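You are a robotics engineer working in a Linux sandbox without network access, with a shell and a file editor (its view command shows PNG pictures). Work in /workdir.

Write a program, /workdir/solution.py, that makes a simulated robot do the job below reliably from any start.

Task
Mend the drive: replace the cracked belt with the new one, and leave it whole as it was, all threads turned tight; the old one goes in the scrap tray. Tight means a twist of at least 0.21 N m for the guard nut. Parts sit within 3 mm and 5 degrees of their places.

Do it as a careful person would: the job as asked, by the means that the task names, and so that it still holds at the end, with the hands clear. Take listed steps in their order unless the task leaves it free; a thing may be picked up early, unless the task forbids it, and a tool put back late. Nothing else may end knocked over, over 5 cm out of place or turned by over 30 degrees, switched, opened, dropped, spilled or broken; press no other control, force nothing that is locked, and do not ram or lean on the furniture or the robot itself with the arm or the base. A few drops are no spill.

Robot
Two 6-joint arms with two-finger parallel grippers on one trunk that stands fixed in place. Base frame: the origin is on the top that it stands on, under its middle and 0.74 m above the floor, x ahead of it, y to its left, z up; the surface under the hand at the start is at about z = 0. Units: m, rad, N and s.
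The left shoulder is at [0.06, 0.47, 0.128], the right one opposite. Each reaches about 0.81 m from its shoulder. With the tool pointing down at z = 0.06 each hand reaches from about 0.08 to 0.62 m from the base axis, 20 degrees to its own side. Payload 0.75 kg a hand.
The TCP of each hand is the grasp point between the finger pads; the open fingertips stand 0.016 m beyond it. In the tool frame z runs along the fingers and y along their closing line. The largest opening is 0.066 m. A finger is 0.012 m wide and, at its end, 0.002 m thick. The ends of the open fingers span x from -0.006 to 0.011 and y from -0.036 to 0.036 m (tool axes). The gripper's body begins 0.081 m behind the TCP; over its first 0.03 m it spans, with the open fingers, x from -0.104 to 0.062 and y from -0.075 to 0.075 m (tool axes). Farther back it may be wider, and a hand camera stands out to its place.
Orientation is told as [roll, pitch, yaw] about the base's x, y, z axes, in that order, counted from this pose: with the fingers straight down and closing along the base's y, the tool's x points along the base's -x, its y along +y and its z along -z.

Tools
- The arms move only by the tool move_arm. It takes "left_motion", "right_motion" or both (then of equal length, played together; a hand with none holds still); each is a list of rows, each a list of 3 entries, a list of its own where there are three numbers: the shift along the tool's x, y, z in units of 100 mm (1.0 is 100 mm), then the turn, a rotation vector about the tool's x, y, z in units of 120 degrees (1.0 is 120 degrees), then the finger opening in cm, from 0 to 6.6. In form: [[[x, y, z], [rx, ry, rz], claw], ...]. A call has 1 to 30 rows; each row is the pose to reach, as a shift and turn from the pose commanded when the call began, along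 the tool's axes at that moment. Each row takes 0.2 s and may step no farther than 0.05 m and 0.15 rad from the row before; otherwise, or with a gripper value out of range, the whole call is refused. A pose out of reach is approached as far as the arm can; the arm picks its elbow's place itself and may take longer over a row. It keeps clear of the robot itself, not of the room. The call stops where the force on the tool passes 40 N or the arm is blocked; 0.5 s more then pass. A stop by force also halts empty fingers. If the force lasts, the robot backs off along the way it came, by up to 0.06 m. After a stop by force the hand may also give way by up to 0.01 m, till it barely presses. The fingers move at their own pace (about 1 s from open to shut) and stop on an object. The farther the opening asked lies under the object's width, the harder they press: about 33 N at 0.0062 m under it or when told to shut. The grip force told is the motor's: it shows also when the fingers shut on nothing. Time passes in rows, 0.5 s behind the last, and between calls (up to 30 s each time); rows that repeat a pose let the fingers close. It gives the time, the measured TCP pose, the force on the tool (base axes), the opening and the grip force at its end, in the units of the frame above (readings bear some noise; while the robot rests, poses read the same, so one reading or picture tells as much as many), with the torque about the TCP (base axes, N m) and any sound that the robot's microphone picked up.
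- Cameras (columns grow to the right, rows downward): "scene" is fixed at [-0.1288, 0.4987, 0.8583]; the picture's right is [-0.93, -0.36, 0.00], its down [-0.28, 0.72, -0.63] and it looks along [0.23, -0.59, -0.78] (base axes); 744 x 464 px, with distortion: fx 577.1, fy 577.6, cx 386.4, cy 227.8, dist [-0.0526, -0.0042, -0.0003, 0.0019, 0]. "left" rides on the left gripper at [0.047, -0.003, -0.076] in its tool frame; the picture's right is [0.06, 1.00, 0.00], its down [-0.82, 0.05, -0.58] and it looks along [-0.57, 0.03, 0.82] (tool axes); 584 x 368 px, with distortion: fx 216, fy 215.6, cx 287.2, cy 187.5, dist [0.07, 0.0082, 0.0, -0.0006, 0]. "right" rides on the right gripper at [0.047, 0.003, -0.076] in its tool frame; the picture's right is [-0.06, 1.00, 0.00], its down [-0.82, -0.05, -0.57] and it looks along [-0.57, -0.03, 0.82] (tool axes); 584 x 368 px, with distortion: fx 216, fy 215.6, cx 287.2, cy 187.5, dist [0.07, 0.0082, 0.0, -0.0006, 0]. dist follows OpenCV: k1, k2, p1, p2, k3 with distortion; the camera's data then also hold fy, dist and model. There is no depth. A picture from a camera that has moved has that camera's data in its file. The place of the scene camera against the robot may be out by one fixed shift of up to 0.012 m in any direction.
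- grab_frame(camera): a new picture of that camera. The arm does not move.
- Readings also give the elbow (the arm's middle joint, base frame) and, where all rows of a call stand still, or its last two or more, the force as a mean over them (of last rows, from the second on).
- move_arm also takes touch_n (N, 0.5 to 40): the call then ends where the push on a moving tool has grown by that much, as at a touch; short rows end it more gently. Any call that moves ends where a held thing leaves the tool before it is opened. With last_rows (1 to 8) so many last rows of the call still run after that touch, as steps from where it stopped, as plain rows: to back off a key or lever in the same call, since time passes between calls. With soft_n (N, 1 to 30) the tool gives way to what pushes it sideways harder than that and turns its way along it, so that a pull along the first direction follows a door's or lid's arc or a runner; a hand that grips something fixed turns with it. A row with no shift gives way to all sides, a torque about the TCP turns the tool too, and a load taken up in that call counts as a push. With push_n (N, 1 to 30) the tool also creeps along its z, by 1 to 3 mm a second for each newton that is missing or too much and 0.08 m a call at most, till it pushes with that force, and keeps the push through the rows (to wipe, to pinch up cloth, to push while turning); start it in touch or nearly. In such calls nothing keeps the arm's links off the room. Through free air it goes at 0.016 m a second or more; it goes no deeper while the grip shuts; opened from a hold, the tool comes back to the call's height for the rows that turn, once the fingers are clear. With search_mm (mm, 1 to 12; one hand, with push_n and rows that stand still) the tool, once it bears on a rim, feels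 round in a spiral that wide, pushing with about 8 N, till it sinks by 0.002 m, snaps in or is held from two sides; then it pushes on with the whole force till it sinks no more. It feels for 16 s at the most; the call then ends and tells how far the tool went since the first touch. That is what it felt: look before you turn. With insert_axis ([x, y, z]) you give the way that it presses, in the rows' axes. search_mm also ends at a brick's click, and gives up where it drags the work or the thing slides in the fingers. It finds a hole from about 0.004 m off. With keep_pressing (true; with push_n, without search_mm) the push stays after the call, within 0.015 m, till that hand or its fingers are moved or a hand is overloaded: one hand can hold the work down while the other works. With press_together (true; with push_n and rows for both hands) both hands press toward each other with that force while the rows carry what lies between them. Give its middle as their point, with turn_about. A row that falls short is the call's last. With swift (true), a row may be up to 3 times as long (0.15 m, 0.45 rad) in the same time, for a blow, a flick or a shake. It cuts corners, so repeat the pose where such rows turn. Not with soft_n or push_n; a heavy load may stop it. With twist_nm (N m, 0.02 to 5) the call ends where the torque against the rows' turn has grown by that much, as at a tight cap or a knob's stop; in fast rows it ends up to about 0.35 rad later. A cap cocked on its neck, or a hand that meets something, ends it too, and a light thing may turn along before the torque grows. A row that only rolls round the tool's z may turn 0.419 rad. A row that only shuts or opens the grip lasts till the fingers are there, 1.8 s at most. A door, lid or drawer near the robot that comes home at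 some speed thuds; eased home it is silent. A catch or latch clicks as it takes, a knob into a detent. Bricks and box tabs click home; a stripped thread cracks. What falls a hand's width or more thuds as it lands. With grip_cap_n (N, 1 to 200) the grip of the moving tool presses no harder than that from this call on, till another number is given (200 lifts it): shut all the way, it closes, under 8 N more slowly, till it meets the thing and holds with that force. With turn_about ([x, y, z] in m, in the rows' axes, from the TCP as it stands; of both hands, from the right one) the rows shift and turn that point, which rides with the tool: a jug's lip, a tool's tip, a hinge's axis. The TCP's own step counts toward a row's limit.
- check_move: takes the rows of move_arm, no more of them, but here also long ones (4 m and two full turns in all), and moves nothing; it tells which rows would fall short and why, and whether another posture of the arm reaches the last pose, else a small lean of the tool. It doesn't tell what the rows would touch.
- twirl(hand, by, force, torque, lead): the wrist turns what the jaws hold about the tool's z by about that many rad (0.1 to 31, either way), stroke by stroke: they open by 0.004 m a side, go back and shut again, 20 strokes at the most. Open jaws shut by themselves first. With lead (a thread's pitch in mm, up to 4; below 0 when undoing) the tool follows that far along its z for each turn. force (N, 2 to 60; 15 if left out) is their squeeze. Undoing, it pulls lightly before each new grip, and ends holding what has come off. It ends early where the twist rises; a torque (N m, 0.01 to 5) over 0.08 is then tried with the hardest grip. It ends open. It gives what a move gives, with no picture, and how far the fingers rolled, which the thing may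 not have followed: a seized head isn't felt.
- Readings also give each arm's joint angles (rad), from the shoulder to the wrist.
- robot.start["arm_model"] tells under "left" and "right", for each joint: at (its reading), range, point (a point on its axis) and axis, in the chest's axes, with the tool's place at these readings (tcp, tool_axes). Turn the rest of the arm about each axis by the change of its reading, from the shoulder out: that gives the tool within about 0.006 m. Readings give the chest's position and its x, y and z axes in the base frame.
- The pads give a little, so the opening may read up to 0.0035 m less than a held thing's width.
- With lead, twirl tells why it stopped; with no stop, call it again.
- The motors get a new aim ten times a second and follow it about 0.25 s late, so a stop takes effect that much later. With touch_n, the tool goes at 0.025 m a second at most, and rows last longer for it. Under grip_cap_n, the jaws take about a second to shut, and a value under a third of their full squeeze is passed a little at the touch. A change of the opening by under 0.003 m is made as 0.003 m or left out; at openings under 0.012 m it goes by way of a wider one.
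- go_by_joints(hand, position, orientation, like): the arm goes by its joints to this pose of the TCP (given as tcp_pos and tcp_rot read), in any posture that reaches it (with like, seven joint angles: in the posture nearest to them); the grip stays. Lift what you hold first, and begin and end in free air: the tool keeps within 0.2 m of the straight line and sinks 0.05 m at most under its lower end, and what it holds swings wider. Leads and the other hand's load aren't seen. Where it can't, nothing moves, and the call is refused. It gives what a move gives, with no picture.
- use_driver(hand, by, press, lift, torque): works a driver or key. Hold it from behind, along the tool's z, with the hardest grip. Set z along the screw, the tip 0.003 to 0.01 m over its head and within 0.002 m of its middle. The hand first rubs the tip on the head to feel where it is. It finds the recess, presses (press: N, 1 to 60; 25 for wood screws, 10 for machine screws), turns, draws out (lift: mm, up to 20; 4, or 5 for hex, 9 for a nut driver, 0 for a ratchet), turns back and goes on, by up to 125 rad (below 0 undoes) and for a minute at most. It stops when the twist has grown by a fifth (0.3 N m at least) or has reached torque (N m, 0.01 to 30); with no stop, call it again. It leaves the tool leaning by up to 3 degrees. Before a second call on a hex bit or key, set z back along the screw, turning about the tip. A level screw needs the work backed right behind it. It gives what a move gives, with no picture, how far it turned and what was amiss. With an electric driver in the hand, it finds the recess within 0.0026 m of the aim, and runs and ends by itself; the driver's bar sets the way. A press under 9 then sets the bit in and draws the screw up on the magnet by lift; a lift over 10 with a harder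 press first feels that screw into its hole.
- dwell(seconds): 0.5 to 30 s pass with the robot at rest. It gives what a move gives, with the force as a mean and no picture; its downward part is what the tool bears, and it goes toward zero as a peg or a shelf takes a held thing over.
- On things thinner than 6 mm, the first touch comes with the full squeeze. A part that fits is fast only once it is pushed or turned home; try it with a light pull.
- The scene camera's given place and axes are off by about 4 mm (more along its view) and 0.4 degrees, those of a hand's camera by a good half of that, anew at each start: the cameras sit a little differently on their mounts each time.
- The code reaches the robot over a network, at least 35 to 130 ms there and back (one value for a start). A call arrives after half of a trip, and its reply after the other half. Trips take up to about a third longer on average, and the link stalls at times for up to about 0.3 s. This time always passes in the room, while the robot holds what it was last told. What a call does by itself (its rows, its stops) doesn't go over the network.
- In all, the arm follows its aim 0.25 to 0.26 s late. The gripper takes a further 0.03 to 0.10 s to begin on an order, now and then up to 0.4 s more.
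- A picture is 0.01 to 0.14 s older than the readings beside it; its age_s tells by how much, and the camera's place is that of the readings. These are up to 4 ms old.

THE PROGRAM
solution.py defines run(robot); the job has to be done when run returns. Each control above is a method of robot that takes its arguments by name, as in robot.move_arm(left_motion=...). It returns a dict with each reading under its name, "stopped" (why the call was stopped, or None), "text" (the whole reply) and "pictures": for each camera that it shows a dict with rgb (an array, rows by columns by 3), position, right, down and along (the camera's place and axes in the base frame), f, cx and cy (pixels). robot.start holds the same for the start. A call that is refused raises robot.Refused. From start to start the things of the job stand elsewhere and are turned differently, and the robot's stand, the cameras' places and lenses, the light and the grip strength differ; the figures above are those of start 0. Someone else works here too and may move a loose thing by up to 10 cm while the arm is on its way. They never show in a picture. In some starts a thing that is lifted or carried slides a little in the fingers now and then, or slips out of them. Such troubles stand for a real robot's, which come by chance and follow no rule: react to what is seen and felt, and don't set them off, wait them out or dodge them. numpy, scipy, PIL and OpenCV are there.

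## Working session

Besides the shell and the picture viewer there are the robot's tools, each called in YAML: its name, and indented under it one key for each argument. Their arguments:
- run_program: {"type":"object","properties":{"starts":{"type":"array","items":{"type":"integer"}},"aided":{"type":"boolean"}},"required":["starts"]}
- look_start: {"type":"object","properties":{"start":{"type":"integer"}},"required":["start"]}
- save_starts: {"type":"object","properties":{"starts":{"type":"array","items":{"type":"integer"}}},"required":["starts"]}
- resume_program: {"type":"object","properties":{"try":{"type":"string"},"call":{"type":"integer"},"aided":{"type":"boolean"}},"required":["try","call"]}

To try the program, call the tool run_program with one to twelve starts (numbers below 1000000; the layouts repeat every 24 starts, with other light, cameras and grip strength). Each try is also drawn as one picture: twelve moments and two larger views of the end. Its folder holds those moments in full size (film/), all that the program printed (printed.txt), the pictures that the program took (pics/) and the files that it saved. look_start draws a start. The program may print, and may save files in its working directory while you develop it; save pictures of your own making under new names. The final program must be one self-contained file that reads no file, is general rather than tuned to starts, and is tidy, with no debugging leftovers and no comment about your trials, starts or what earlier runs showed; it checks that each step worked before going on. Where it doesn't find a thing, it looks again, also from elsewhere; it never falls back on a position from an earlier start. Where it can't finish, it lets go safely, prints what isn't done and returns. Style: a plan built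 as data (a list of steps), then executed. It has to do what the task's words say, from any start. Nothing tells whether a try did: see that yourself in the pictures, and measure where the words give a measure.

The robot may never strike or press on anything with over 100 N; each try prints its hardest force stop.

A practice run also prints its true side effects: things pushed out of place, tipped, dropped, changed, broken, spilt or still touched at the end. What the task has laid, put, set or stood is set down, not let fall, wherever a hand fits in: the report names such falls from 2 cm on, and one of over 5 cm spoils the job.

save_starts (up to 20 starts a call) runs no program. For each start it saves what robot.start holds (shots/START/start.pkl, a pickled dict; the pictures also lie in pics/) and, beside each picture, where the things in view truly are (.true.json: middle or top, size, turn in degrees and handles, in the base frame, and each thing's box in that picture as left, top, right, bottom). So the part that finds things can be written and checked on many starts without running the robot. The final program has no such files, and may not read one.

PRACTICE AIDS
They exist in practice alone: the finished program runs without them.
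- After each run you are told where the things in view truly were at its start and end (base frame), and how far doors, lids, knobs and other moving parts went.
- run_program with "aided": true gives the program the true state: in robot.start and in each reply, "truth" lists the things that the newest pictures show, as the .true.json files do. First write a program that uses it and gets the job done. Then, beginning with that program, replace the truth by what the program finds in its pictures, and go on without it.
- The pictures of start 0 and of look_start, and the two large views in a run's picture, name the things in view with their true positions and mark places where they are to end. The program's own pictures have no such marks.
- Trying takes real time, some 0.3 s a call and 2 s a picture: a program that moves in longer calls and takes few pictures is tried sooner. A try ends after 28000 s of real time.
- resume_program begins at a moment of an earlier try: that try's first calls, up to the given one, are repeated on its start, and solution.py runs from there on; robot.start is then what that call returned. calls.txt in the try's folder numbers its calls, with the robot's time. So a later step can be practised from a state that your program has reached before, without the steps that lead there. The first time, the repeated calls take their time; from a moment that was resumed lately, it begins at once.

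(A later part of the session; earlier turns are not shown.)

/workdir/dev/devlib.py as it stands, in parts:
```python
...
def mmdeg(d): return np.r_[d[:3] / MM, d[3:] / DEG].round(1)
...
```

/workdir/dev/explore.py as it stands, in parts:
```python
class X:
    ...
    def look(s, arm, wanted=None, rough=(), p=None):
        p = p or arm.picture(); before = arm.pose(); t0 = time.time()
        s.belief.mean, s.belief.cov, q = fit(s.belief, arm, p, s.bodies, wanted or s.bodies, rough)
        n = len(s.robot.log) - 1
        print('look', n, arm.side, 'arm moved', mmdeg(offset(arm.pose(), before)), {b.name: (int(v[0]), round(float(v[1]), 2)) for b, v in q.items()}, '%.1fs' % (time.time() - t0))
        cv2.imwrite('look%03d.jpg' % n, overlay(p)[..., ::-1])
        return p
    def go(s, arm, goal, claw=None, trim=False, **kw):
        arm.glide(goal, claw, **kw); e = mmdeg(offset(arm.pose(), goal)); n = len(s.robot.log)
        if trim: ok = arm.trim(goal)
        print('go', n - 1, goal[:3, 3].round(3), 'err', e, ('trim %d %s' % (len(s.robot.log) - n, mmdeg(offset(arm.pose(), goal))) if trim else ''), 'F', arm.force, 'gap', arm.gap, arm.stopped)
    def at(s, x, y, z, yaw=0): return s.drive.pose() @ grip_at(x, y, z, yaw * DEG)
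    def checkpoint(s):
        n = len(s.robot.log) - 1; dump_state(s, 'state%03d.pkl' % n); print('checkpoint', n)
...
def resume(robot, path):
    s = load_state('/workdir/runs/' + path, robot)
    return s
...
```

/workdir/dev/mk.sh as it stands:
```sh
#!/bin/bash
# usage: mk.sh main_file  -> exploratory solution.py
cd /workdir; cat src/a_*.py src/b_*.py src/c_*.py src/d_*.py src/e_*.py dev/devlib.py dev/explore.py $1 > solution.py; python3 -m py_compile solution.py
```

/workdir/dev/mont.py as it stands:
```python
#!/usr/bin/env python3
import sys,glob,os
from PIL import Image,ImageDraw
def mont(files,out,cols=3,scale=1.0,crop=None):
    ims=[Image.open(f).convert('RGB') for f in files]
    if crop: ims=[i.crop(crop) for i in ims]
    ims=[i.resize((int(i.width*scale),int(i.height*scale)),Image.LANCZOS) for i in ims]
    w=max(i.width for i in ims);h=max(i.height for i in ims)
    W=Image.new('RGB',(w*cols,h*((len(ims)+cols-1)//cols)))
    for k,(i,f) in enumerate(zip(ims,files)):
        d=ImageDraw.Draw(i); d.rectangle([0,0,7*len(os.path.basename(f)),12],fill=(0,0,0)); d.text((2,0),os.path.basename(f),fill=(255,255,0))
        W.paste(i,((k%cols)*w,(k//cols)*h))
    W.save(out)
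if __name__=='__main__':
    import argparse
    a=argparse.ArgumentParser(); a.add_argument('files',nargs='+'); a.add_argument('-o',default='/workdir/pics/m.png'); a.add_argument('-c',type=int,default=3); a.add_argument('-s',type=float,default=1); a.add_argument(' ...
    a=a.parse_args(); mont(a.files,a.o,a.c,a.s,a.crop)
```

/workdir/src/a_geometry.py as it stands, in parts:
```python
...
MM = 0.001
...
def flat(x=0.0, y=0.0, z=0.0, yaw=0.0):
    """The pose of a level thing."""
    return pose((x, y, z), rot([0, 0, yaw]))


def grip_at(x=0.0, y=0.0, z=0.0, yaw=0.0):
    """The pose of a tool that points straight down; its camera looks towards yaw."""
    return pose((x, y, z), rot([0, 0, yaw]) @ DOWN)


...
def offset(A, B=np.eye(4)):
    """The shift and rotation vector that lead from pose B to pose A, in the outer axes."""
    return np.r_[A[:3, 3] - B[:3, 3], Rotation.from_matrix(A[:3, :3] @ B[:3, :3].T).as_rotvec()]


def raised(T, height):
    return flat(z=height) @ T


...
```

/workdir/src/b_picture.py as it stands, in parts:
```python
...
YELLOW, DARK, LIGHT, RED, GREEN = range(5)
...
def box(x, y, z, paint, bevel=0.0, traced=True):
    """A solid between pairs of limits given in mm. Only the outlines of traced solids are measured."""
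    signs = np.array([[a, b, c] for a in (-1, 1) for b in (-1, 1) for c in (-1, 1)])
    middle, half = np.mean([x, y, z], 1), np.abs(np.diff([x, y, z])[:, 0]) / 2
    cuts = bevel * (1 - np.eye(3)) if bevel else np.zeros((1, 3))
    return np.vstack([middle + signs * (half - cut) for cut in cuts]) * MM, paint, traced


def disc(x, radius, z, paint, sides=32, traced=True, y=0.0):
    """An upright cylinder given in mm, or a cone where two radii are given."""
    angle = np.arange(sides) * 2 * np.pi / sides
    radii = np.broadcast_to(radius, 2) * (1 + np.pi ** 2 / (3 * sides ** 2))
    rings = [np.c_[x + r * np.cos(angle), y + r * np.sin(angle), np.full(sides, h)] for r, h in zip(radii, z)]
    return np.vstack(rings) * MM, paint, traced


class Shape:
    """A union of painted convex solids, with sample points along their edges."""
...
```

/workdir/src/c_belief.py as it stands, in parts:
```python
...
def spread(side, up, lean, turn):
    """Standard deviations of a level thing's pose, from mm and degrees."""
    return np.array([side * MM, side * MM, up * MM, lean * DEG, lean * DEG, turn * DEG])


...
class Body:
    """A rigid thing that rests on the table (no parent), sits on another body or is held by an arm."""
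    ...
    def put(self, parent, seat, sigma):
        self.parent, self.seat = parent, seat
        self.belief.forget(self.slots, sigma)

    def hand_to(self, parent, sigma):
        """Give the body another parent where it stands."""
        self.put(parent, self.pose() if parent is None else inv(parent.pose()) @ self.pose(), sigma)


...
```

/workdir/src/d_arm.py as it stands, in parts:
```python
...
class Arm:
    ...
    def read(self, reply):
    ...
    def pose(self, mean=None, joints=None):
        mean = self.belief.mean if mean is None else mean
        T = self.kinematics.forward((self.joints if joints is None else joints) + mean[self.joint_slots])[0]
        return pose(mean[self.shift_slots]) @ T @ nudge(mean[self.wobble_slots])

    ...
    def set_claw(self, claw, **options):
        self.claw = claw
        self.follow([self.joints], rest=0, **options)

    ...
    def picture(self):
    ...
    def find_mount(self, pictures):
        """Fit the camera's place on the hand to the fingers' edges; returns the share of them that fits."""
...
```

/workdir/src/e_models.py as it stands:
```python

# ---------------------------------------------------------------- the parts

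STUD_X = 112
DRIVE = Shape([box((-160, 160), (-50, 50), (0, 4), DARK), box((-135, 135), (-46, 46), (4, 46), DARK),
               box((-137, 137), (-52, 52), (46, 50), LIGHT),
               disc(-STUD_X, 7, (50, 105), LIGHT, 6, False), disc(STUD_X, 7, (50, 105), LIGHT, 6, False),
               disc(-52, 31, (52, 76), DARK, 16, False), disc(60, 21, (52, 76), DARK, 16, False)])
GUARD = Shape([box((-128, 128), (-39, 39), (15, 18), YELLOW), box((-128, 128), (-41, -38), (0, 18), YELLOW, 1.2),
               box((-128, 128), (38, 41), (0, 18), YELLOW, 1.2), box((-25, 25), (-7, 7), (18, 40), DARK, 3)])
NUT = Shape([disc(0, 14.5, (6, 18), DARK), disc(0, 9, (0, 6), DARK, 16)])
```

View /workdir/pics/m.png

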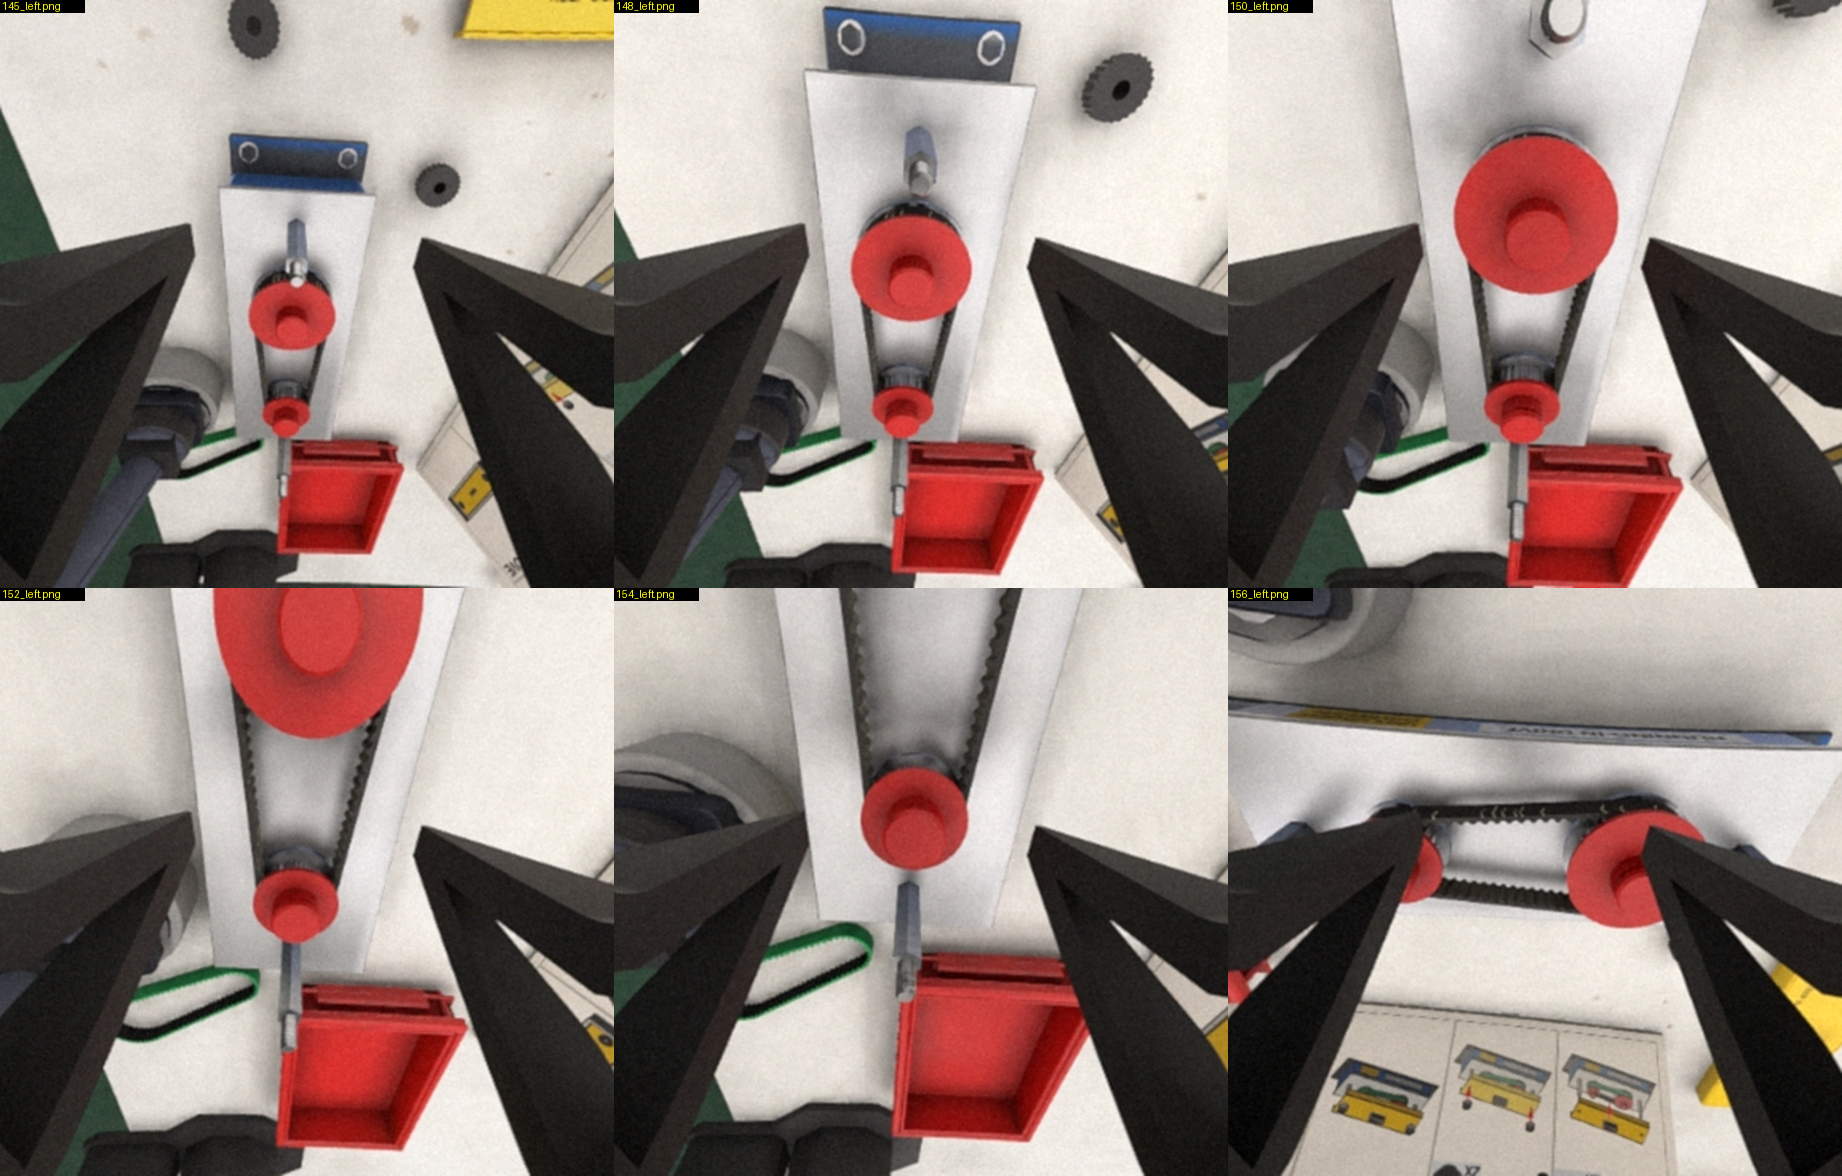

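```bash
cd /workdir; tail -3 runs/011_start0/calls.txt; head -3 runs/011_start0/calls.txt; python3 - <<'E'
p='src/e_models.py'; s=open(p).read()
s=s[:s.index('STUD_X')]+'''STUD_X = 112
PULLEYS = {"large": (-52, 32), "small": (60, 22)}
BELT_LEAN = np.arcsin(10 / 112)


def drive_shape():
    solids = [box((-160, 160), (-50, 50), (0, 4), DARK), box((-135, 135), (-46, 46), (4, 46), DARK),
              box((-137, 137), (-52, 52), (46, 50), LIGHT)]
    for x in (-STUD_X, STUD_X):
        solids += [disc(x, 7, (50, 105), LIGHT, 6, False), disc(x, 4, (105, 122), LIGHT, 8, False)]
    for x, radius in PULLEYS.values():
        solids += [disc(x, radius, (52, 56), LIGHT, 16, False), disc(x, radius - 6, (56, 73), LIGHT, 16, False)]
    return Shape(solids)


def flange_shape(radius):
    return Shape([disc(0, radius, (0, 3), RED), disc(0, 11, (3, 18), RED, 16)])


def belt_shape(paint):
    """The belt as a ring of short pieces round the pulleys' places."""
    (x0, r0), (x1, r1) = PULLEYS.values()
    side = np.pi / 2 - BELT_LEAN
    corners = [(x0, r0 - 2, a) for a in np.linspace(side, 2 * np.pi - side, 13)]
    corners += [(x1, r1 - 2, a) for a in np.linspace(-side, side, 9)]
    posts = [np.array([[x + r * np.cos(a), r * np.sin(a), z] for r in (outer - 3, outer) for z in (0, 15)]) * MM
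             for x, outer, a in corners]
    return Shape([(np.vstack([a, b]), paint, True) for a, b in zip(posts, posts[1:] + posts[:1])])


DRIVE = drive_shape()
GUARD = Shape([box((-128, 128), (-39, 39), (15, 18), YELLOW), box((-128, 128), (-41, -38), (0, 18), YELLOW, 1.2),
               box((-128, 128), (38, 41), (0, 18), YELLOW, 1.2), box((-25, 25), (-7, 7), (18, 40), DARK, 3)])
NUT = Shape([disc(0, 14.5, (6, 18), DARK), disc(0, 9, (0, 6), DARK, 16)])
LARGE_FLANGE, SMALL_FLANGE = flange_shape(32), flange_shape(22)
OLD_BELT, NEW_BELT = belt_shape(DARK), belt_shape(GREEN)

'''
open(p,'w').write(s)
E
cat >> dev/explore.py <<'E'
def tr(robot, name): print('   TRUTH', [(t['name'], t['centre'], t['yaw'], t['tilt']) for t in robot.truth if name in t['name'] and 'centre' in t])
E
cat > dev/m6.py <<'E'
def main(robot):
    s = resume(robot, '011_start0/state060.pkl'); a = s.near; B = s.belief
    s.fl = [Body(B, 'large', LARGE_FLANGE), Body(B, 'small', SMALL_FLANGE)]; s.old = Body(B, 'old', OLD_BELT)
    for f, x in zip(s.fl, (-.052, .06)): f.put(s.drive, flat(x, 0, .073), spread(.2, .2, .1, 0))
    s.old.put(s.drive, flat(0, 0, .056), spread(.5, .3, .1, .5)); s.bodies += s.fl + [s.old]
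    for f, x, park in zip(s.fl, (-.052, .06), ((.215, .15), (.215, .07))):
        s.go(a, s.at(x, 0, .14), claw=.04); s.look(a, [s.drive] + s.fl)
        s.go(a, s.at(x, 0, .095), trim=True, pace=.01); s.look(a, s.fl)
        a.set_claw(0); print('gap', a.gap); s.look(a, s.fl); f.hand_to(a, spread(1, 1, 1, 0))
        for dz in (.005, .005, .01, .03):
            s.go(a, raised(a.pose(), dz), pace=.003); s.look(a, [f]); tr(robot, 'flange'); print(mmdeg(offset(f.pose())))
        s.go(a, raised(a.pose(), .03)); s.go(a, grip_at(*park, .17, -1.57)); s.go(a, grip_at(*park, .045, -1.57))
        s.go(a, grip_at(*park, .01, -1.57), pace=.003, touch_n=6); print(mmdeg(offset(f.pose())))
        a.set_claw(.04); f.hand_to(None, spread(1, 3, 1, 0))
        s.go(a, raised(a.pose(), .04)); s.look(a, [f]); tr(robot, 'flange'); print(mmdeg(offset(f.pose())))
        s.go(a, raised(a.pose(), .1))
    s.checkpoint()
    for v in ((-.1, 0, .16, 0), (-.06, 0, .12, 0), (0, 0, .11, 0), (.05, 0, .11, 0), (0, -.02, .11, 90), (.0, 0, .13, 180)):
        s.go(a, s.at(*v), claw=.066); a.picture()
    s.checkpoint()
E
dev/mk.sh dev/m6.py
```

```text
126 231.7 s grab_frame
127 236.0 s move_arm
128 236.1 s grab_frame
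1 2.4 s move_arm
2 6.7 s move_arm
3 6.7 s grab_frame
```

resume_program:
  try: "011_start0"
  call: 128
  aided: true

```text
start 0: the program ran to its end; ended at 317 s after 66 calls; force stops 0; side effects: none; picture: runs/012_start0/film.png
truly, at the start (base frame, m): new belt middle [0.023, -0.132, 0.008], turned 31.0 degrees; belt guard middle [0.12, 0.1, 0.11], turned -90.0 degrees; guard nut middle [0.12, 0.212, 0.117], turned -90.0 degrees; guard nut middle [0.12, -0.012, 0.117], turned -90.0 degrees; scrap tray top [0.195, -0.22, 0.008], turned 90.0 degrees; leaflet middle [0.397, 0.025, 0.133], turned -89.0 degrees; scrap tray middle [0.195, -0.22, 0.023], turned -90.0 degrees
truly, at the end (base frame, m): large toothed pulley middle [0.12, 0.152, 0.063], turned -90.0 degrees; small toothed pulley middle [0.12, 0.04, 0.063], turned -90.0 degrees; new belt middle [0.023, -0.132, 0.008], turned 31.0 degrees; belt guard middle [0.339, 0.359, 0.02], turned 0.0 degrees; large pulley flange middle [0.215, 0.149, 0.009], turned -91.0 degrees; guard nut middle [0.09, 0.317, 0.009], turned 161.0 degrees; small pulley flange middle [0.216, 0.069, 0.009], turned -90.0 degrees; guard nut middle [0.224, 0.234, 0.009], turned 170.0 degrees; cracked belt middle [0.12, 0.101, 0.064], turned -90.0 degrees; scrap tray top [0.195, -0.22, 0.008], turned 90.0 degrees; scrap tray middle [0.195, -0.22, 0.023], turned -90.0 degrees; leaflet middle [0.429, 0.033, 0.133], turned -96.0 degrees
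{'small': (188, 0.99)} 0.1s
   TRUTH [('small pulley flange', [0.12, 0.04, 0.087], -90.0, 0)]
[119.3  41.8  78.4   0.6   1.2 -89.8]
go 43 [0.119 0.041 0.108] err [ 0.6  0.5 -0.4  0.2 -0.1 -0. ]  F [ 0.1 -0.1 -3.1] gap 0.023 None
look 44 left arm moved [0. 0. 0. 0. 0. 0.] {'small': (184, 0.97)} 0.1s
   TRUTH [('small pulley flange', [0.121, 0.041, 0.097], -90.0, 0)]
[119.9  42.6  88.    0.7   1.3 -89.8]
go 45 [0.12  0.041 0.138] err [ 0.3  0.5 -0.7  0.  -0.   0. ]  F [-0.8 -0.5 -3.3] gap 0.023 None
look 46 left arm moved [0. 0. 0. 0. 0. 0.] {'small': (184, 0.98)} 0.1s
   TRUTH [('small pulley flange', [0.121, 0.042, 0.126], -90.0, 1)]
[120.2  43.2 117.2   0.6   1.3 -89.7]
go 47 [0.12  0.042 0.167] err [ 0.2  1.3  2.3 -0.1  0.   0. ]  F [-0.8 -0.4 -3.2] gap 0.023 None
go 48 [0.215 0.07  0.17 ] err [ 1.1 -0.8  2.8 -0.   0.1  0.2]  F [-0.9 -1.2 -0.9] gap 0.023 None
go 49 [0.215 0.07  0.045] err [-1.5 -0.  -1.8 -0.1  0.  -0.4]  F [-0.1 -1.2  2.4] gap 0.023 None
   [50 move_arm] stopped in row 11 (left hand): the force on the tool changed by as much as was asked; the commanded pose now lies on the row's line, as far along as the tool got
go 50 [0.215 0.07  0.01 ] err [-0.5  0.9 10.2  0.   0.1  0.3]  F [-0.8  3.  -1.5] gap 0.023 stopped in row 11 (left hand): the force on the tool changed by as much as was asked; the commanded pose now lies on the row's line, as far along as the tool got
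[214.5  72.1   0.3   0.2   0.8 -89.7]
go 52 [0.215 0.071 0.06 ] err [ 1.  -2.2  3.  -0.5 -0.2 -0. ]  F [ 1.  -0.1 -3.3] gap 0.0401 None
look 53 left arm moved [-0.  -0.1  0.  -0.   0.   0. ] {'small': (222, 1.0)} 0.1s
   TRUTH [('large pulley flange', [0.215, 0.149, 0.009], -91.0, 0), ('small pulley flange', [0.216, 0.069, 0.009], -90.0, 0)]
[214.7  72.   -0.3   0.3   0.5 -89.7]
go 54 [0.216 0.068 0.163] err [-0.6  0.3 -0.   0.  -0.   0. ]  F [-1.2 -0.3 -2. ] gap 0.0401 None
checkpoint 54
go 55 [0.118 0.201 0.16 ] err [ 0.3  1.8  3.  -0.6 -0.4 -0.4]  F [ 1.2 -4.9  1.1] gap 0.0659 None
go 57 [0.119 0.161 0.12 ] err [-1.9 -0.1  2.7 -0.2 -0.1  0.1]  F [-1.   5.4 -0.5] gap 0.0659 None
go 59 [0.119 0.101 0.11 ] err [ 0.9 -0.6 -2.4  0.4  0.1  0.1]  F [-1.   5.4 -1.3] gap 0.0659 None
go 61 [0.119 0.051 0.11 ] err [-1.  -2.4 -0.7  0.1 -0.1 -0.3]  F [ 0.7  6.5 -1.6] gap 0.0659 None
go 63 [0.099 0.101 0.11 ] err [ 0.4  2.2 -2.9  0.4  0.2  0. ]  F [ 0.6 -6.2 -0.3] gap 0.0659 None
go 65 [0.119 0.101 0.13 ] err [ 1.5 -0.6  3.5 -0.4 -0.2  0.3]  F [-0.4  0.  -2.5] gap 0.0659 None
checkpoint 66
```

```bash
cd /workdir; r=$(ls -d runs/* | tail -1); echo $r; cat $r/printed.txt | cut -c1-230 | head -40;  python3 dev/mont.py $(ls $r/pics/*left.png | tail -6) -c 3 -s 1.6 --crop 100 0 484 368
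```

```text
runs/012_start0
go 2 [0.119 0.153 0.14 ] err [-1.5  0.   2.5  0.   0.  -0.4]  F [ 1.  -5.5  0.5] gap 0.0395 None
look 3 left arm moved [-0.  -0.3 -0.4 -0.1 -0.  -0. ] {'drive': (0, 0.0), 'large': (281, 0.99), 'small': (135, 0.89)} 0.2s
go 4 [0.119 0.153 0.095] err [ 0.4 -0.4  0.5 -0.4 -0.1  0.2] trim 0 [ 0.4 -0.4  0.5 -0.4 -0.1  0.2] F [-0.5 -0.2  2.6] gap 0.0395 None
look 5 left arm moved [-0.1 -0.9 -0.8 -0.1  0.  -0. ] {'large': (303, 0.94), 'small': (173, 0.83)} 0.1s
gap 0.023
look 7 left arm moved [-0.  -0.1 -0.1 -0.  -0.  -0.1] {'large': (278, 0.96), 'small': (173, 0.84)} 0.1s
   [8 move_arm] heard: pop
go 8 [0.119 0.152 0.1  ] err [ 0.3 -0.1 -1.2  0.3  0.2 -0.1]  F [-1.9  0.2 -5.1] gap 0.023 None
look 9 left arm moved [0. 0. 0. 0. 0. 0.] {'large': (278, 0.96)} 0.1s
   TRUTH [('large pulley flange', [0.12, 0.152, 0.086], -90.0, 0), ('small pulley flange', [0.12, 0.04, 0.082], -90.0, 0)]
[118.9 153.7  77.    0.1  -0.1 -89.9]
go 10 [0.119 0.152 0.103] err [ 0.3 -0.7  1.1 -0.   0.   0. ]  F [-0.8 -0.4 -3.9] gap 0.023 None
look 11 left arm moved [0. 0. 0. 0. 0. 0.] {'large': (278, 0.96)} 0.1s
   TRUTH [('large pulley flange', [0.121, 0.152, 0.092], -90.0, 0), ('small pulley flange', [0.12, 0.04, 0.082], -90.0, 0)]
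[119.2 153.1  83.2   0.3  -0.1 -89.9]
go 12 [0.119 0.152 0.115] err [ 0.   0.5 -0.2  0.  -0.   0. ]  F [ 0.4  0.  -4. ] gap 0.023 None
look 13 left arm moved [0. 0. 0. 0. 0. 0.] {'large': (278, 0.98)} 0.1s
   TRUTH [('large pulley flange', [0.121, 0.152, 0.102], -90.0, 0), ('small pulley flange', [0.12, 0.04, 0.082], -90.0, 0)]
[119.2 153.8  93.1   0.3  -0.2 -89.8]
go 14 [0.119 0.152 0.145] err [ 0.6 -0.3 -0.3  0.  -0.   0.1]  F [-0.4  0.3 -3.6] gap 0.023 None
look 15 left arm moved [0. 0. 0. 0. 0. 0.] {'large': (279, 0.95)} 0.1s
   TRUTH [('large pulley flange', [0.121, 0.153, 0.132], -90.0, 0), ('small pulley flange', [0.12, 0.04, 0.082], -90.0, 0)]
[119.8 153.7 123.1   0.2  -0.1 -89.7]
go 16 [0.12  0.152 0.174] err [-0.1  1.   0.1 -0.1  0.   0. ]  F [-0.1 -1.4 -3.5] gap 0.023 None
go 17 [0.215 0.15  0.17 ] err [ 0.4 -1.1  1.5 -0.3  0.1 -0.1]  F [-2.5  5.  -3.1] gap 0.023 None
go 18 [0.215 0.15  0.045] err [-0.1  0.2  1.1 -0.1  0.1 -0. ]  F [ 0.7 -0.6  1.6] gap 0.023 None
   [19 move_arm] stopped in row 11 (left hand): the force on the tool changed by as much as was asked; the commanded pose now lies on the row's line, as far along as the tool got
go 19 [0.215 0.15  0.01 ] err [-1.9  0.9 11.9  0.1 -0.2 -0.1]  F [-0.2 -0.5  1.4] gap 0.023 stopped in row 11 (left hand): the force on the tool changed by as much as was asked; the commanded pose now lies on the row's line, as fa
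[213.2 152.6   0.5   0.5  -0.5 -90.3]
go 21 [0.213 0.151 0.062] err [ 0.4 -1.8  2.2 -0.5  0.   0. ]  F [-0.3 -0.6 -3.8] gap 0.0401 None
look 22 left arm moved [-0.   0.1  0.   0.  -0.  -0. ] {'large': (294, 1.0)} 0.1s
   TRUTH [('large pulley flange', [0.215, 0.149, 0.009], -91.0, 0)]
[213.2 152.3   0.6   0.4   0.1 -90.3]
go 23 [0.213 0.15  0.164] err [ 0.4 -0.1  2.6 -0.1 -0.1  0. ]  F [-0.5 -0.2 -3.3] gap 0.0401 None
go 24 [0.119 0.041 0.14 ] err [-1.  -1.7  1.3 -0.  -0.6  0.2]  F [-1.9  7.  -1.8] gap 0.0401 None
look 25 left arm moved [-0.2 -0.2  0.5 -0.1  0.   0. ] {'drive': (0, 0.0), 'large': (0, 0.0), 'small': (213, 0.97)} 0.2s
go 26 [0.119 0.041 0.095] err [ 2.8  1.5 -1.6  0.1  0.   0.2] trim 9 [ 0.4 -0.4 -1.4  0.1  0.2  0.1] F [ 0.  -4.3  3.3] gap 0.0399 None
look 36 left arm moved [ 0.1 -0.8 -0.2 -0.1 -0.1  0. ] {'large': (0, 0.0), 'small': (217, 0.96)} 0.1s
gap 0.023
look 38 left arm moved [-0.1  0.1 -0.1 -0.1 -0.   0. ] {'large': (0, 0.0), 'small': (187, 0.95)} 0.1s
```

View /workdir/pics/m.png

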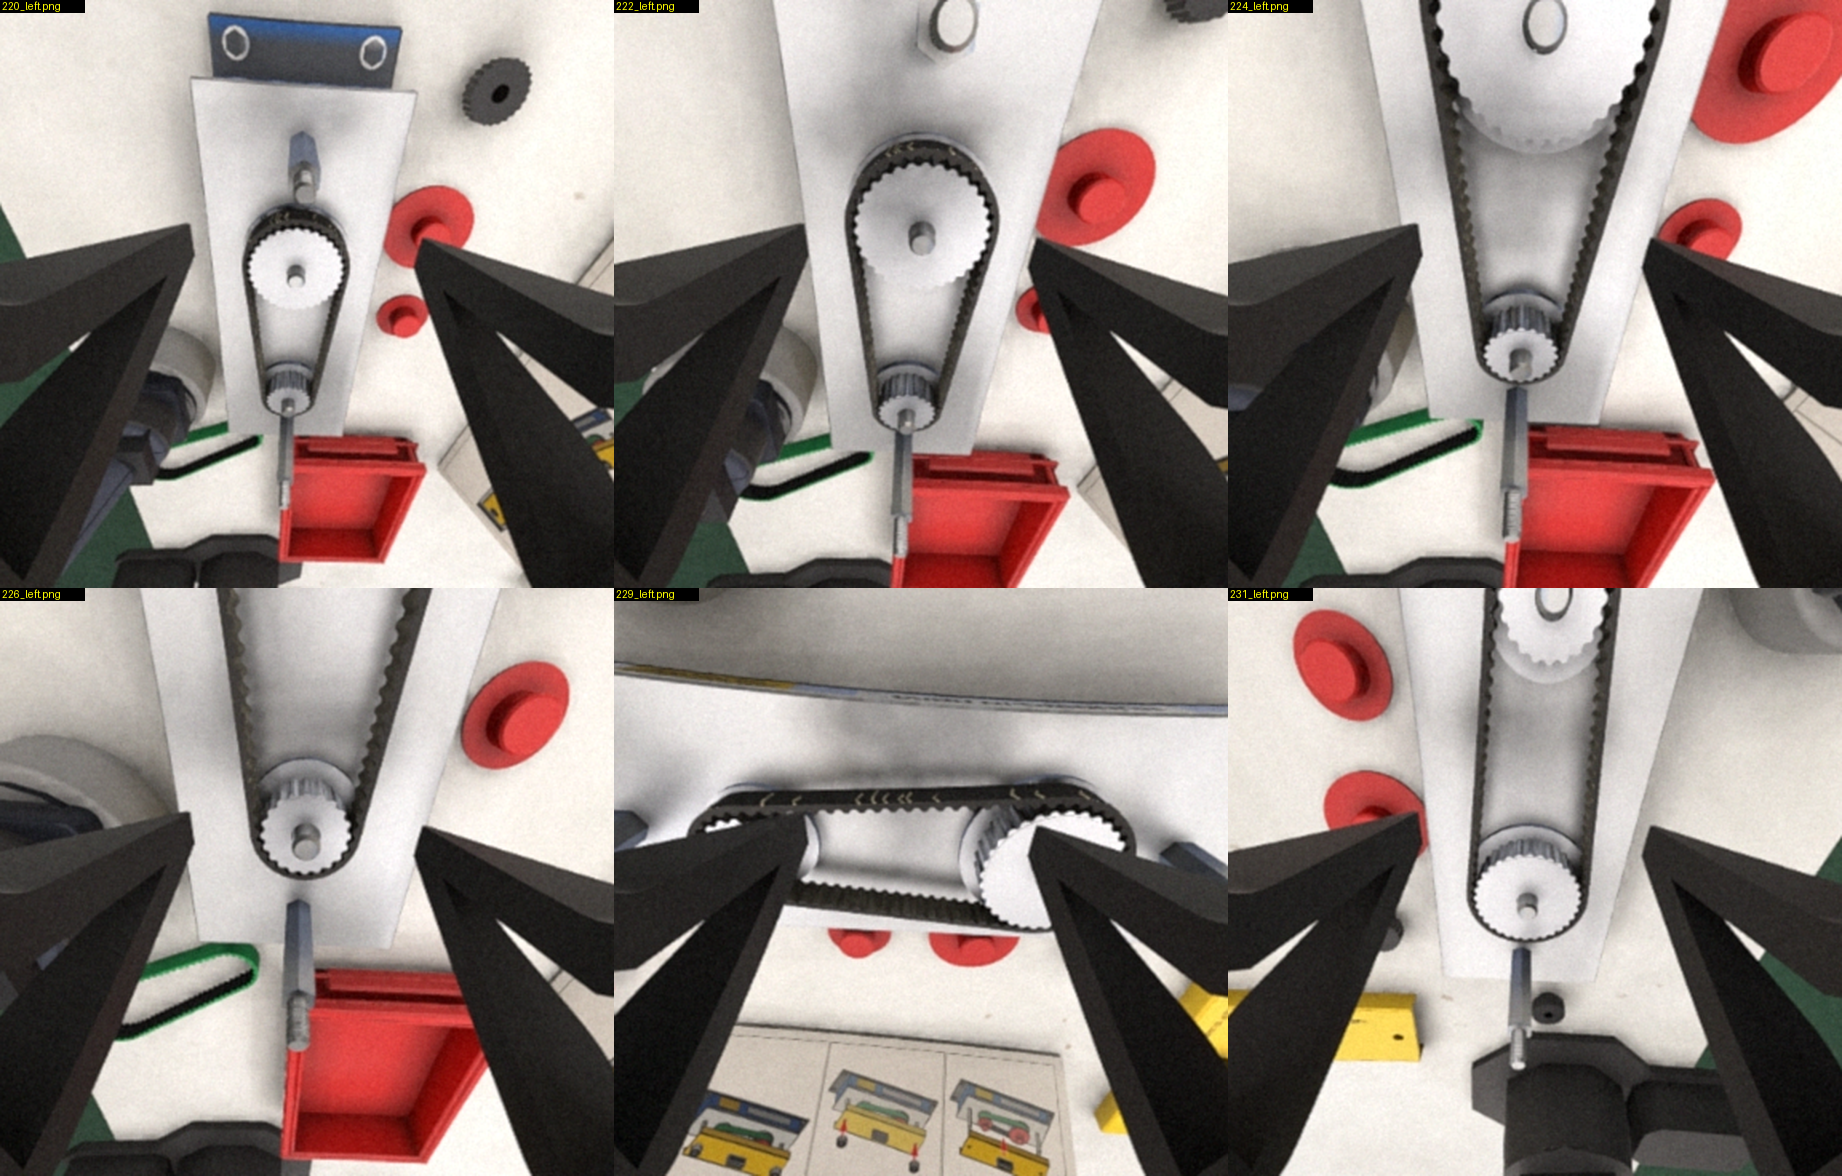

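```bash
cd /workdir; sed -i 's/disc(0, 11, (3, 18), RED, 16)/disc(0, 11.8, (3, 18), RED, 16)/' src/e_models.py; cat > dev/m7.py <<'E'
def main(robot):
    s = resume(robot, '012_start0/state066.pkl'); a = s.far; B = s.belief; old = s.old
    s.go(s.near, s.at(0, 0, .22, 180)); s.go(s.near, grip_at(.15, .28, .25, -1.57))
    s.go(a, grip_at(.12, -.2, .22, 1.57)); p = a.picture(); print('mount', a.find_mount([p]))
    s.go(a, s.at(.16, 0, .2, 180)); s.look(a, [s.drive, old], rough=[s.drive, old])
    s.go(a, s.at(.1, 0, .16, 180)); s.look(a, [s.drive, old])
    s.go(a, s.at(.04, 0, .14, 180)); s.look(a, [s.drive, old])
    G = lambda z: s.drive.pose() @ grip_at(.015, .0228, z, np.pi - BELT_LEAN)
    s.go(a, G(.11), claw=.025); s.look(a, [s.drive, old])
    s.go(a, G(.075), trim=True, pace=.01); s.look(a, [s.drive, old])
    a.set_claw(0); print('gap', a.gap); s.look(a, [old]); old.hand_to(a, spread(1, 1, 1, 1)); tr(robot, 'cracked')
    s.checkpoint()
    for dz in (.005, .005, .01, .02):
        s.go(a, raised(a.pose(), dz), pace=.003); s.look(a, [old]); tr(robot, 'cracked'); print(mmdeg(offset(old.pose())), [t for t in robot.truth if 'cracked' in t['name']])
    robot.grab_frame(camera='scene')
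    s.checkpoint()
E
dev/mk.sh dev/m7.py; tail -1 runs/012_start0/calls.txt
```

```text
194 317.1 s grab_frame
```

resume_program:
  try: "012_start0"
  call: 194
  aided: true

```text
start 0: the program ran to its end; ended at 360 s after 36 calls; force stops 0; side effects: drive belt old is still touched; picture: runs/013_start0/film.png
truly, at the start (base frame, m): new belt middle [0.023, -0.132, 0.008], turned 31.0 degrees; belt guard middle [0.12, 0.1, 0.11], turned -90.0 degrees; guard nut middle [0.12, 0.212, 0.117], turned -90.0 degrees; guard nut middle [0.12, -0.012, 0.117], turned -90.0 degrees; scrap tray top [0.195, -0.22, 0.008], turned 90.0 degrees; leaflet middle [0.397, 0.025, 0.133], turned -89.0 degrees; scrap tray middle [0.195, -0.22, 0.023], turned -90.0 degrees
truly, at the end (base frame, m): large toothed pulley middle [0.12, 0.152, 0.063], turned -88.0 degrees; small toothed pulley middle [0.12, 0.04, 0.063], turned -90.0 degrees; new belt middle [0.023, -0.132, 0.008], turned 31.0 degrees; belt guard middle [0.339, 0.359, 0.02], turned 0.0 degrees; large pulley flange middle [0.215, 0.149, 0.009], turned -91.0 degrees; guard nut middle [0.09, 0.317, 0.009], turned 161.0 degrees; small pulley flange middle [0.216, 0.069, 0.009], turned -90.0 degrees; guard nut middle [0.224, 0.234, 0.009], turned 170.0 degrees; cracked belt middle [0.122, 0.1, 0.107], turned -90.0 degrees; scrap tray top [0.195, -0.22, 0.008], turned 90.0 degrees; leaflet middle [0.429, 0.033, 0.133], turned -96.0 degrees; scrap tray middle [0.195, -0.22, 0.023], turned -90.0 degrees
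0.99), 'old': (526, 0.87)} 0.4s
go 10 [0.119 0.061 0.14 ] err [-0.8 -3.8 -1.1 -0.5  0.2  0. ]  F [ -0.1 -10.5  -3.7] gap 0.0659 None
look 11 right arm moved [-0.1 -0.9 -1.1  0.   0.1  0. ] {'drive': (29, 1.0), 'old': (722, 0.83)} 0.4s
go 12 [0.142 0.086 0.11 ] err [ 0.1 -1.9 -1.1  0.   0.2  0. ]  F [ -2.  -11.8  -2.6] gap 0.0251 None
look 13 right arm moved [-0.6  0.2  0.  -0.1 -0.5 -0. ] {'drive': (0, 0.0), 'old': (710, 0.79)} 0.2s
go 14 [0.142 0.086 0.075] err [ 3.4  3.1 -1.1 -0.1 -0.4 -0.2] trim 10 [ 0.4 -0.8 -3.1 -0.2  0.1  0. ] F [ 1.7 12.4  0.6] gap 0.0251 None
look 25 right arm moved [ 0.2  0.5  0.3 -0.2 -0.2 -0. ] {'drive': (0, 0.0), 'old': (712, 0.74)} 0.2s
gap 0.0021
look 27 right arm moved [-0.8  0.4 -0.1 -0.1 -0.2 -0.1] {'old': (550, 0.67)} 0.1s
   TRUTH [('cracked belt', [0.121, 0.101, 0.064], -90.0, 0)]
checkpoint 27
go 28 [0.141 0.086 0.077] err [-0.   0.5  1.3  0.1  0.1  0. ]  F [ 0.7  5.5 -1.5] gap 0.0021 None
look 29 right arm moved [0. 0. 0. 0. 0. 0.] {'old': (553, 0.77)} 0.1s
   TRUTH [('cracked belt', [0.121, 0.101, 0.07], -90.0, 0)]
[118.6 101.3  62.8  -0.4   1.  -90.1] [{'name': 'cracked belt', 'centre': [0.121, 0.101, 0.07], 'size': [0.162, 0.06, 0.015], 'yaw': -90.0, 'tilt': 0, 'foot_top_z': [0.063, 0.078]}]
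go 30 [0.141 0.087 0.084] err [-0.3 -0.8 -3.  -0.2  0.   0. ]  F [-0.5 -0.8 -3.9] gap 0.0021 None
look 31 right arm moved [0. 0. 0. 0. 0. 0.] {'old': (566, 0.79)} 0.1s
   TRUTH [('cracked belt', [0.121, 0.101, 0.073], -90.0, 0)]
[118.3 100.4  64.8  -0.7   0.9 -90.1] [{'name': 'cracked belt', 'centre': [0.121, 0.101, 0.073], 'size': [0.162, 0.06, 0.015], 'yaw': -90.0, 'tilt': 0, 'foot_top_z': [0.065, 0.081]}]
go 32 [0.141 0.086 0.091] err [-0.1  0.  -0.9  0.   0.1  0. ]  F [-0.3  2.6 -2.4] gap 0.0021 None
look 33 right arm moved [0. 0. 0. 0. 0. 0.] {'old': (598, 0.88)} 0.1s
   TRUTH [('cracked belt', [0.12, 0.101, 0.081], -90.0, 0)]
[118.3 100.3  74.   -0.6   0.8 -90.1] [{'name': 'cracked belt', 'centre': [0.12, 0.101, 0.081], 'size': [0.162, 0.06, 0.015], 'yaw': -90.0, 'tilt': 0, 'foot_top_z': [0.073, 0.089]}]
go 34 [0.141 0.086 0.11 ] err [ 1.2 -0.3  5.4  0.2 -0.4 -0. ]  F [ -2.3 -12.3  -2.9] gap 0.0021 None
look 35 right arm moved [0. 0. 0. 0. 0. 0.] {'old': (598, 0.88)} 0.1s
   TRUTH [('cracked belt', [0.122, 0.1, 0.107], -90.0, 0)]
[119.6  99.9  99.3  -0.1   0.6 -90. ] [{'name': 'cracked belt', 'centre': [0.122, 0.1, 0.107], 'size': [0.162, 0.06, 0.015], 'yaw': -90.0, 'tilt': 0, 'foot_top_z': [0.099, 0.114]}]
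checkpoint 36
```

```bash
cd /workdir; r=$(ls -d runs/* | tail -1); echo $r; cat $r/printed.txt | cut -c1-230 | head -24;  python3 dev/mont.py $(ls $r/look*.jpg | head -9) -c 3 -s 0.75 --crop 184 0 984 560
```

```text
runs/013_start0
go 1 [0.119 0.101 0.22 ] err [-2.4 -0.7 -0.5  0.   0.3 -0.2]  F [-0.1  0.  -2.6] gap 0.0659 None
go 3 [0.15 0.28 0.25] err [ 1.9 -0.1  0.3 -0.4  0.2 -0.2]  F [ 1.8 -4.2  2.5] gap 0.0659 None
go 4 [ 0.12 -0.2   0.22] err [ 2.4  1.4  1.   0.1 -0.9 -0.2]  F [-0.2 -1.9 -0.6] gap 0.0659 None
mount 0.7777777777777778
go 6 [ 0.12  -0.059  0.2  ] err [-1.5  0.  -0.9 -0.6  0.3  0.1]  F [ 0.  -6.3 -2.7] gap 0.0659 None
look 7 right arm moved [  3.6 -11.   -4.3  -2.6   0.7   5.2] {'drive': (241, 0.99), 'old': (358, 0.86)} 0.5s
go 8 [0.119 0.001 0.16 ] err [-0.5  1.  -2.1  0.1 -0.2  0.3]  F [-0.1 -7.  -1.7] gap 0.0659 None
look 9 right arm moved [ 2.9  0.9  1.3 -0.3  0.6  0.2] {'drive': (335, 0.99), 'old': (526, 0.87)} 0.4s
go 10 [0.119 0.061 0.14 ] err [-0.8 -3.8 -1.1 -0.5  0.2  0. ]  F [ -0.1 -10.5  -3.7] gap 0.0659 None
look 11 right arm moved [-0.1 -0.9 -1.1  0.   0.1  0. ] {'drive': (29, 1.0), 'old': (722, 0.83)} 0.4s
go 12 [0.142 0.086 0.11 ] err [ 0.1 -1.9 -1.1  0.   0.2  0. ]  F [ -2.  -11.8  -2.6] gap 0.0251 None
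look 13 right arm moved [-0.6  0.2  0.  -0.1 -0.5 -0. ] {'drive': (0, 0.0), 'old': (710, 0.79)} 0.2s
go 14 [0.142 0.086 0.075] err [ 3.4  3.1 -1.1 -0.1 -0.4 -0.2] trim 10 [ 0.4 -0.8 -3.1 -0.2  0.1  0. ] F [ 1.7 12.4  0.6] gap 0.0251 None
look 25 right arm moved [ 0.2  0.5  0.3 -0.2 -0.2 -0. ] {'drive': (0, 0.0), 'old': (712, 0.74)} 0.2s
gap 0.0021
look 27 right arm moved [-0.8  0.4 -0.1 -0.1 -0.2 -0.1] {'old': (550, 0.67)} 0.1s
   TRUTH [('cracked belt', [0.121, 0.101, 0.064], -90.0, 0)]
checkpoint 27
go 28 [0.141 0.086 0.077] err [-0.   0.5  1.3  0.1  0.1  0. ]  F [ 0.7  5.5 -1.5] gap 0.0021 None
look 29 right arm moved [0. 0. 0. 0. 0. 0.] {'old': (553, 0.77)} 0.1s
   TRUTH [('cracked belt', [0.121, 0.101, 0.07], -90.0, 0)]
[118.6 101.3  62.8  -0.4   1.  -90.1] [{'name': 'cracked belt', 'centre': [0.121, 0.101, 0.07], 'size': [0.162, 0.06, 0.015], 'yaw': -90.0, 'tilt': 0, 'foot_top_z': [0.063, 0.078]}]
go 30 [0.141 0.087 0.084] err [-0.3 -0.8 -3.  -0.2  0.   0. ]  F [-0.5 -0.8 -3.9] gap 0.0021 None
look 31 right arm moved [0. 0. 0. 0. 0. 0.] {'old': (566, 0.79)} 0.1s
```

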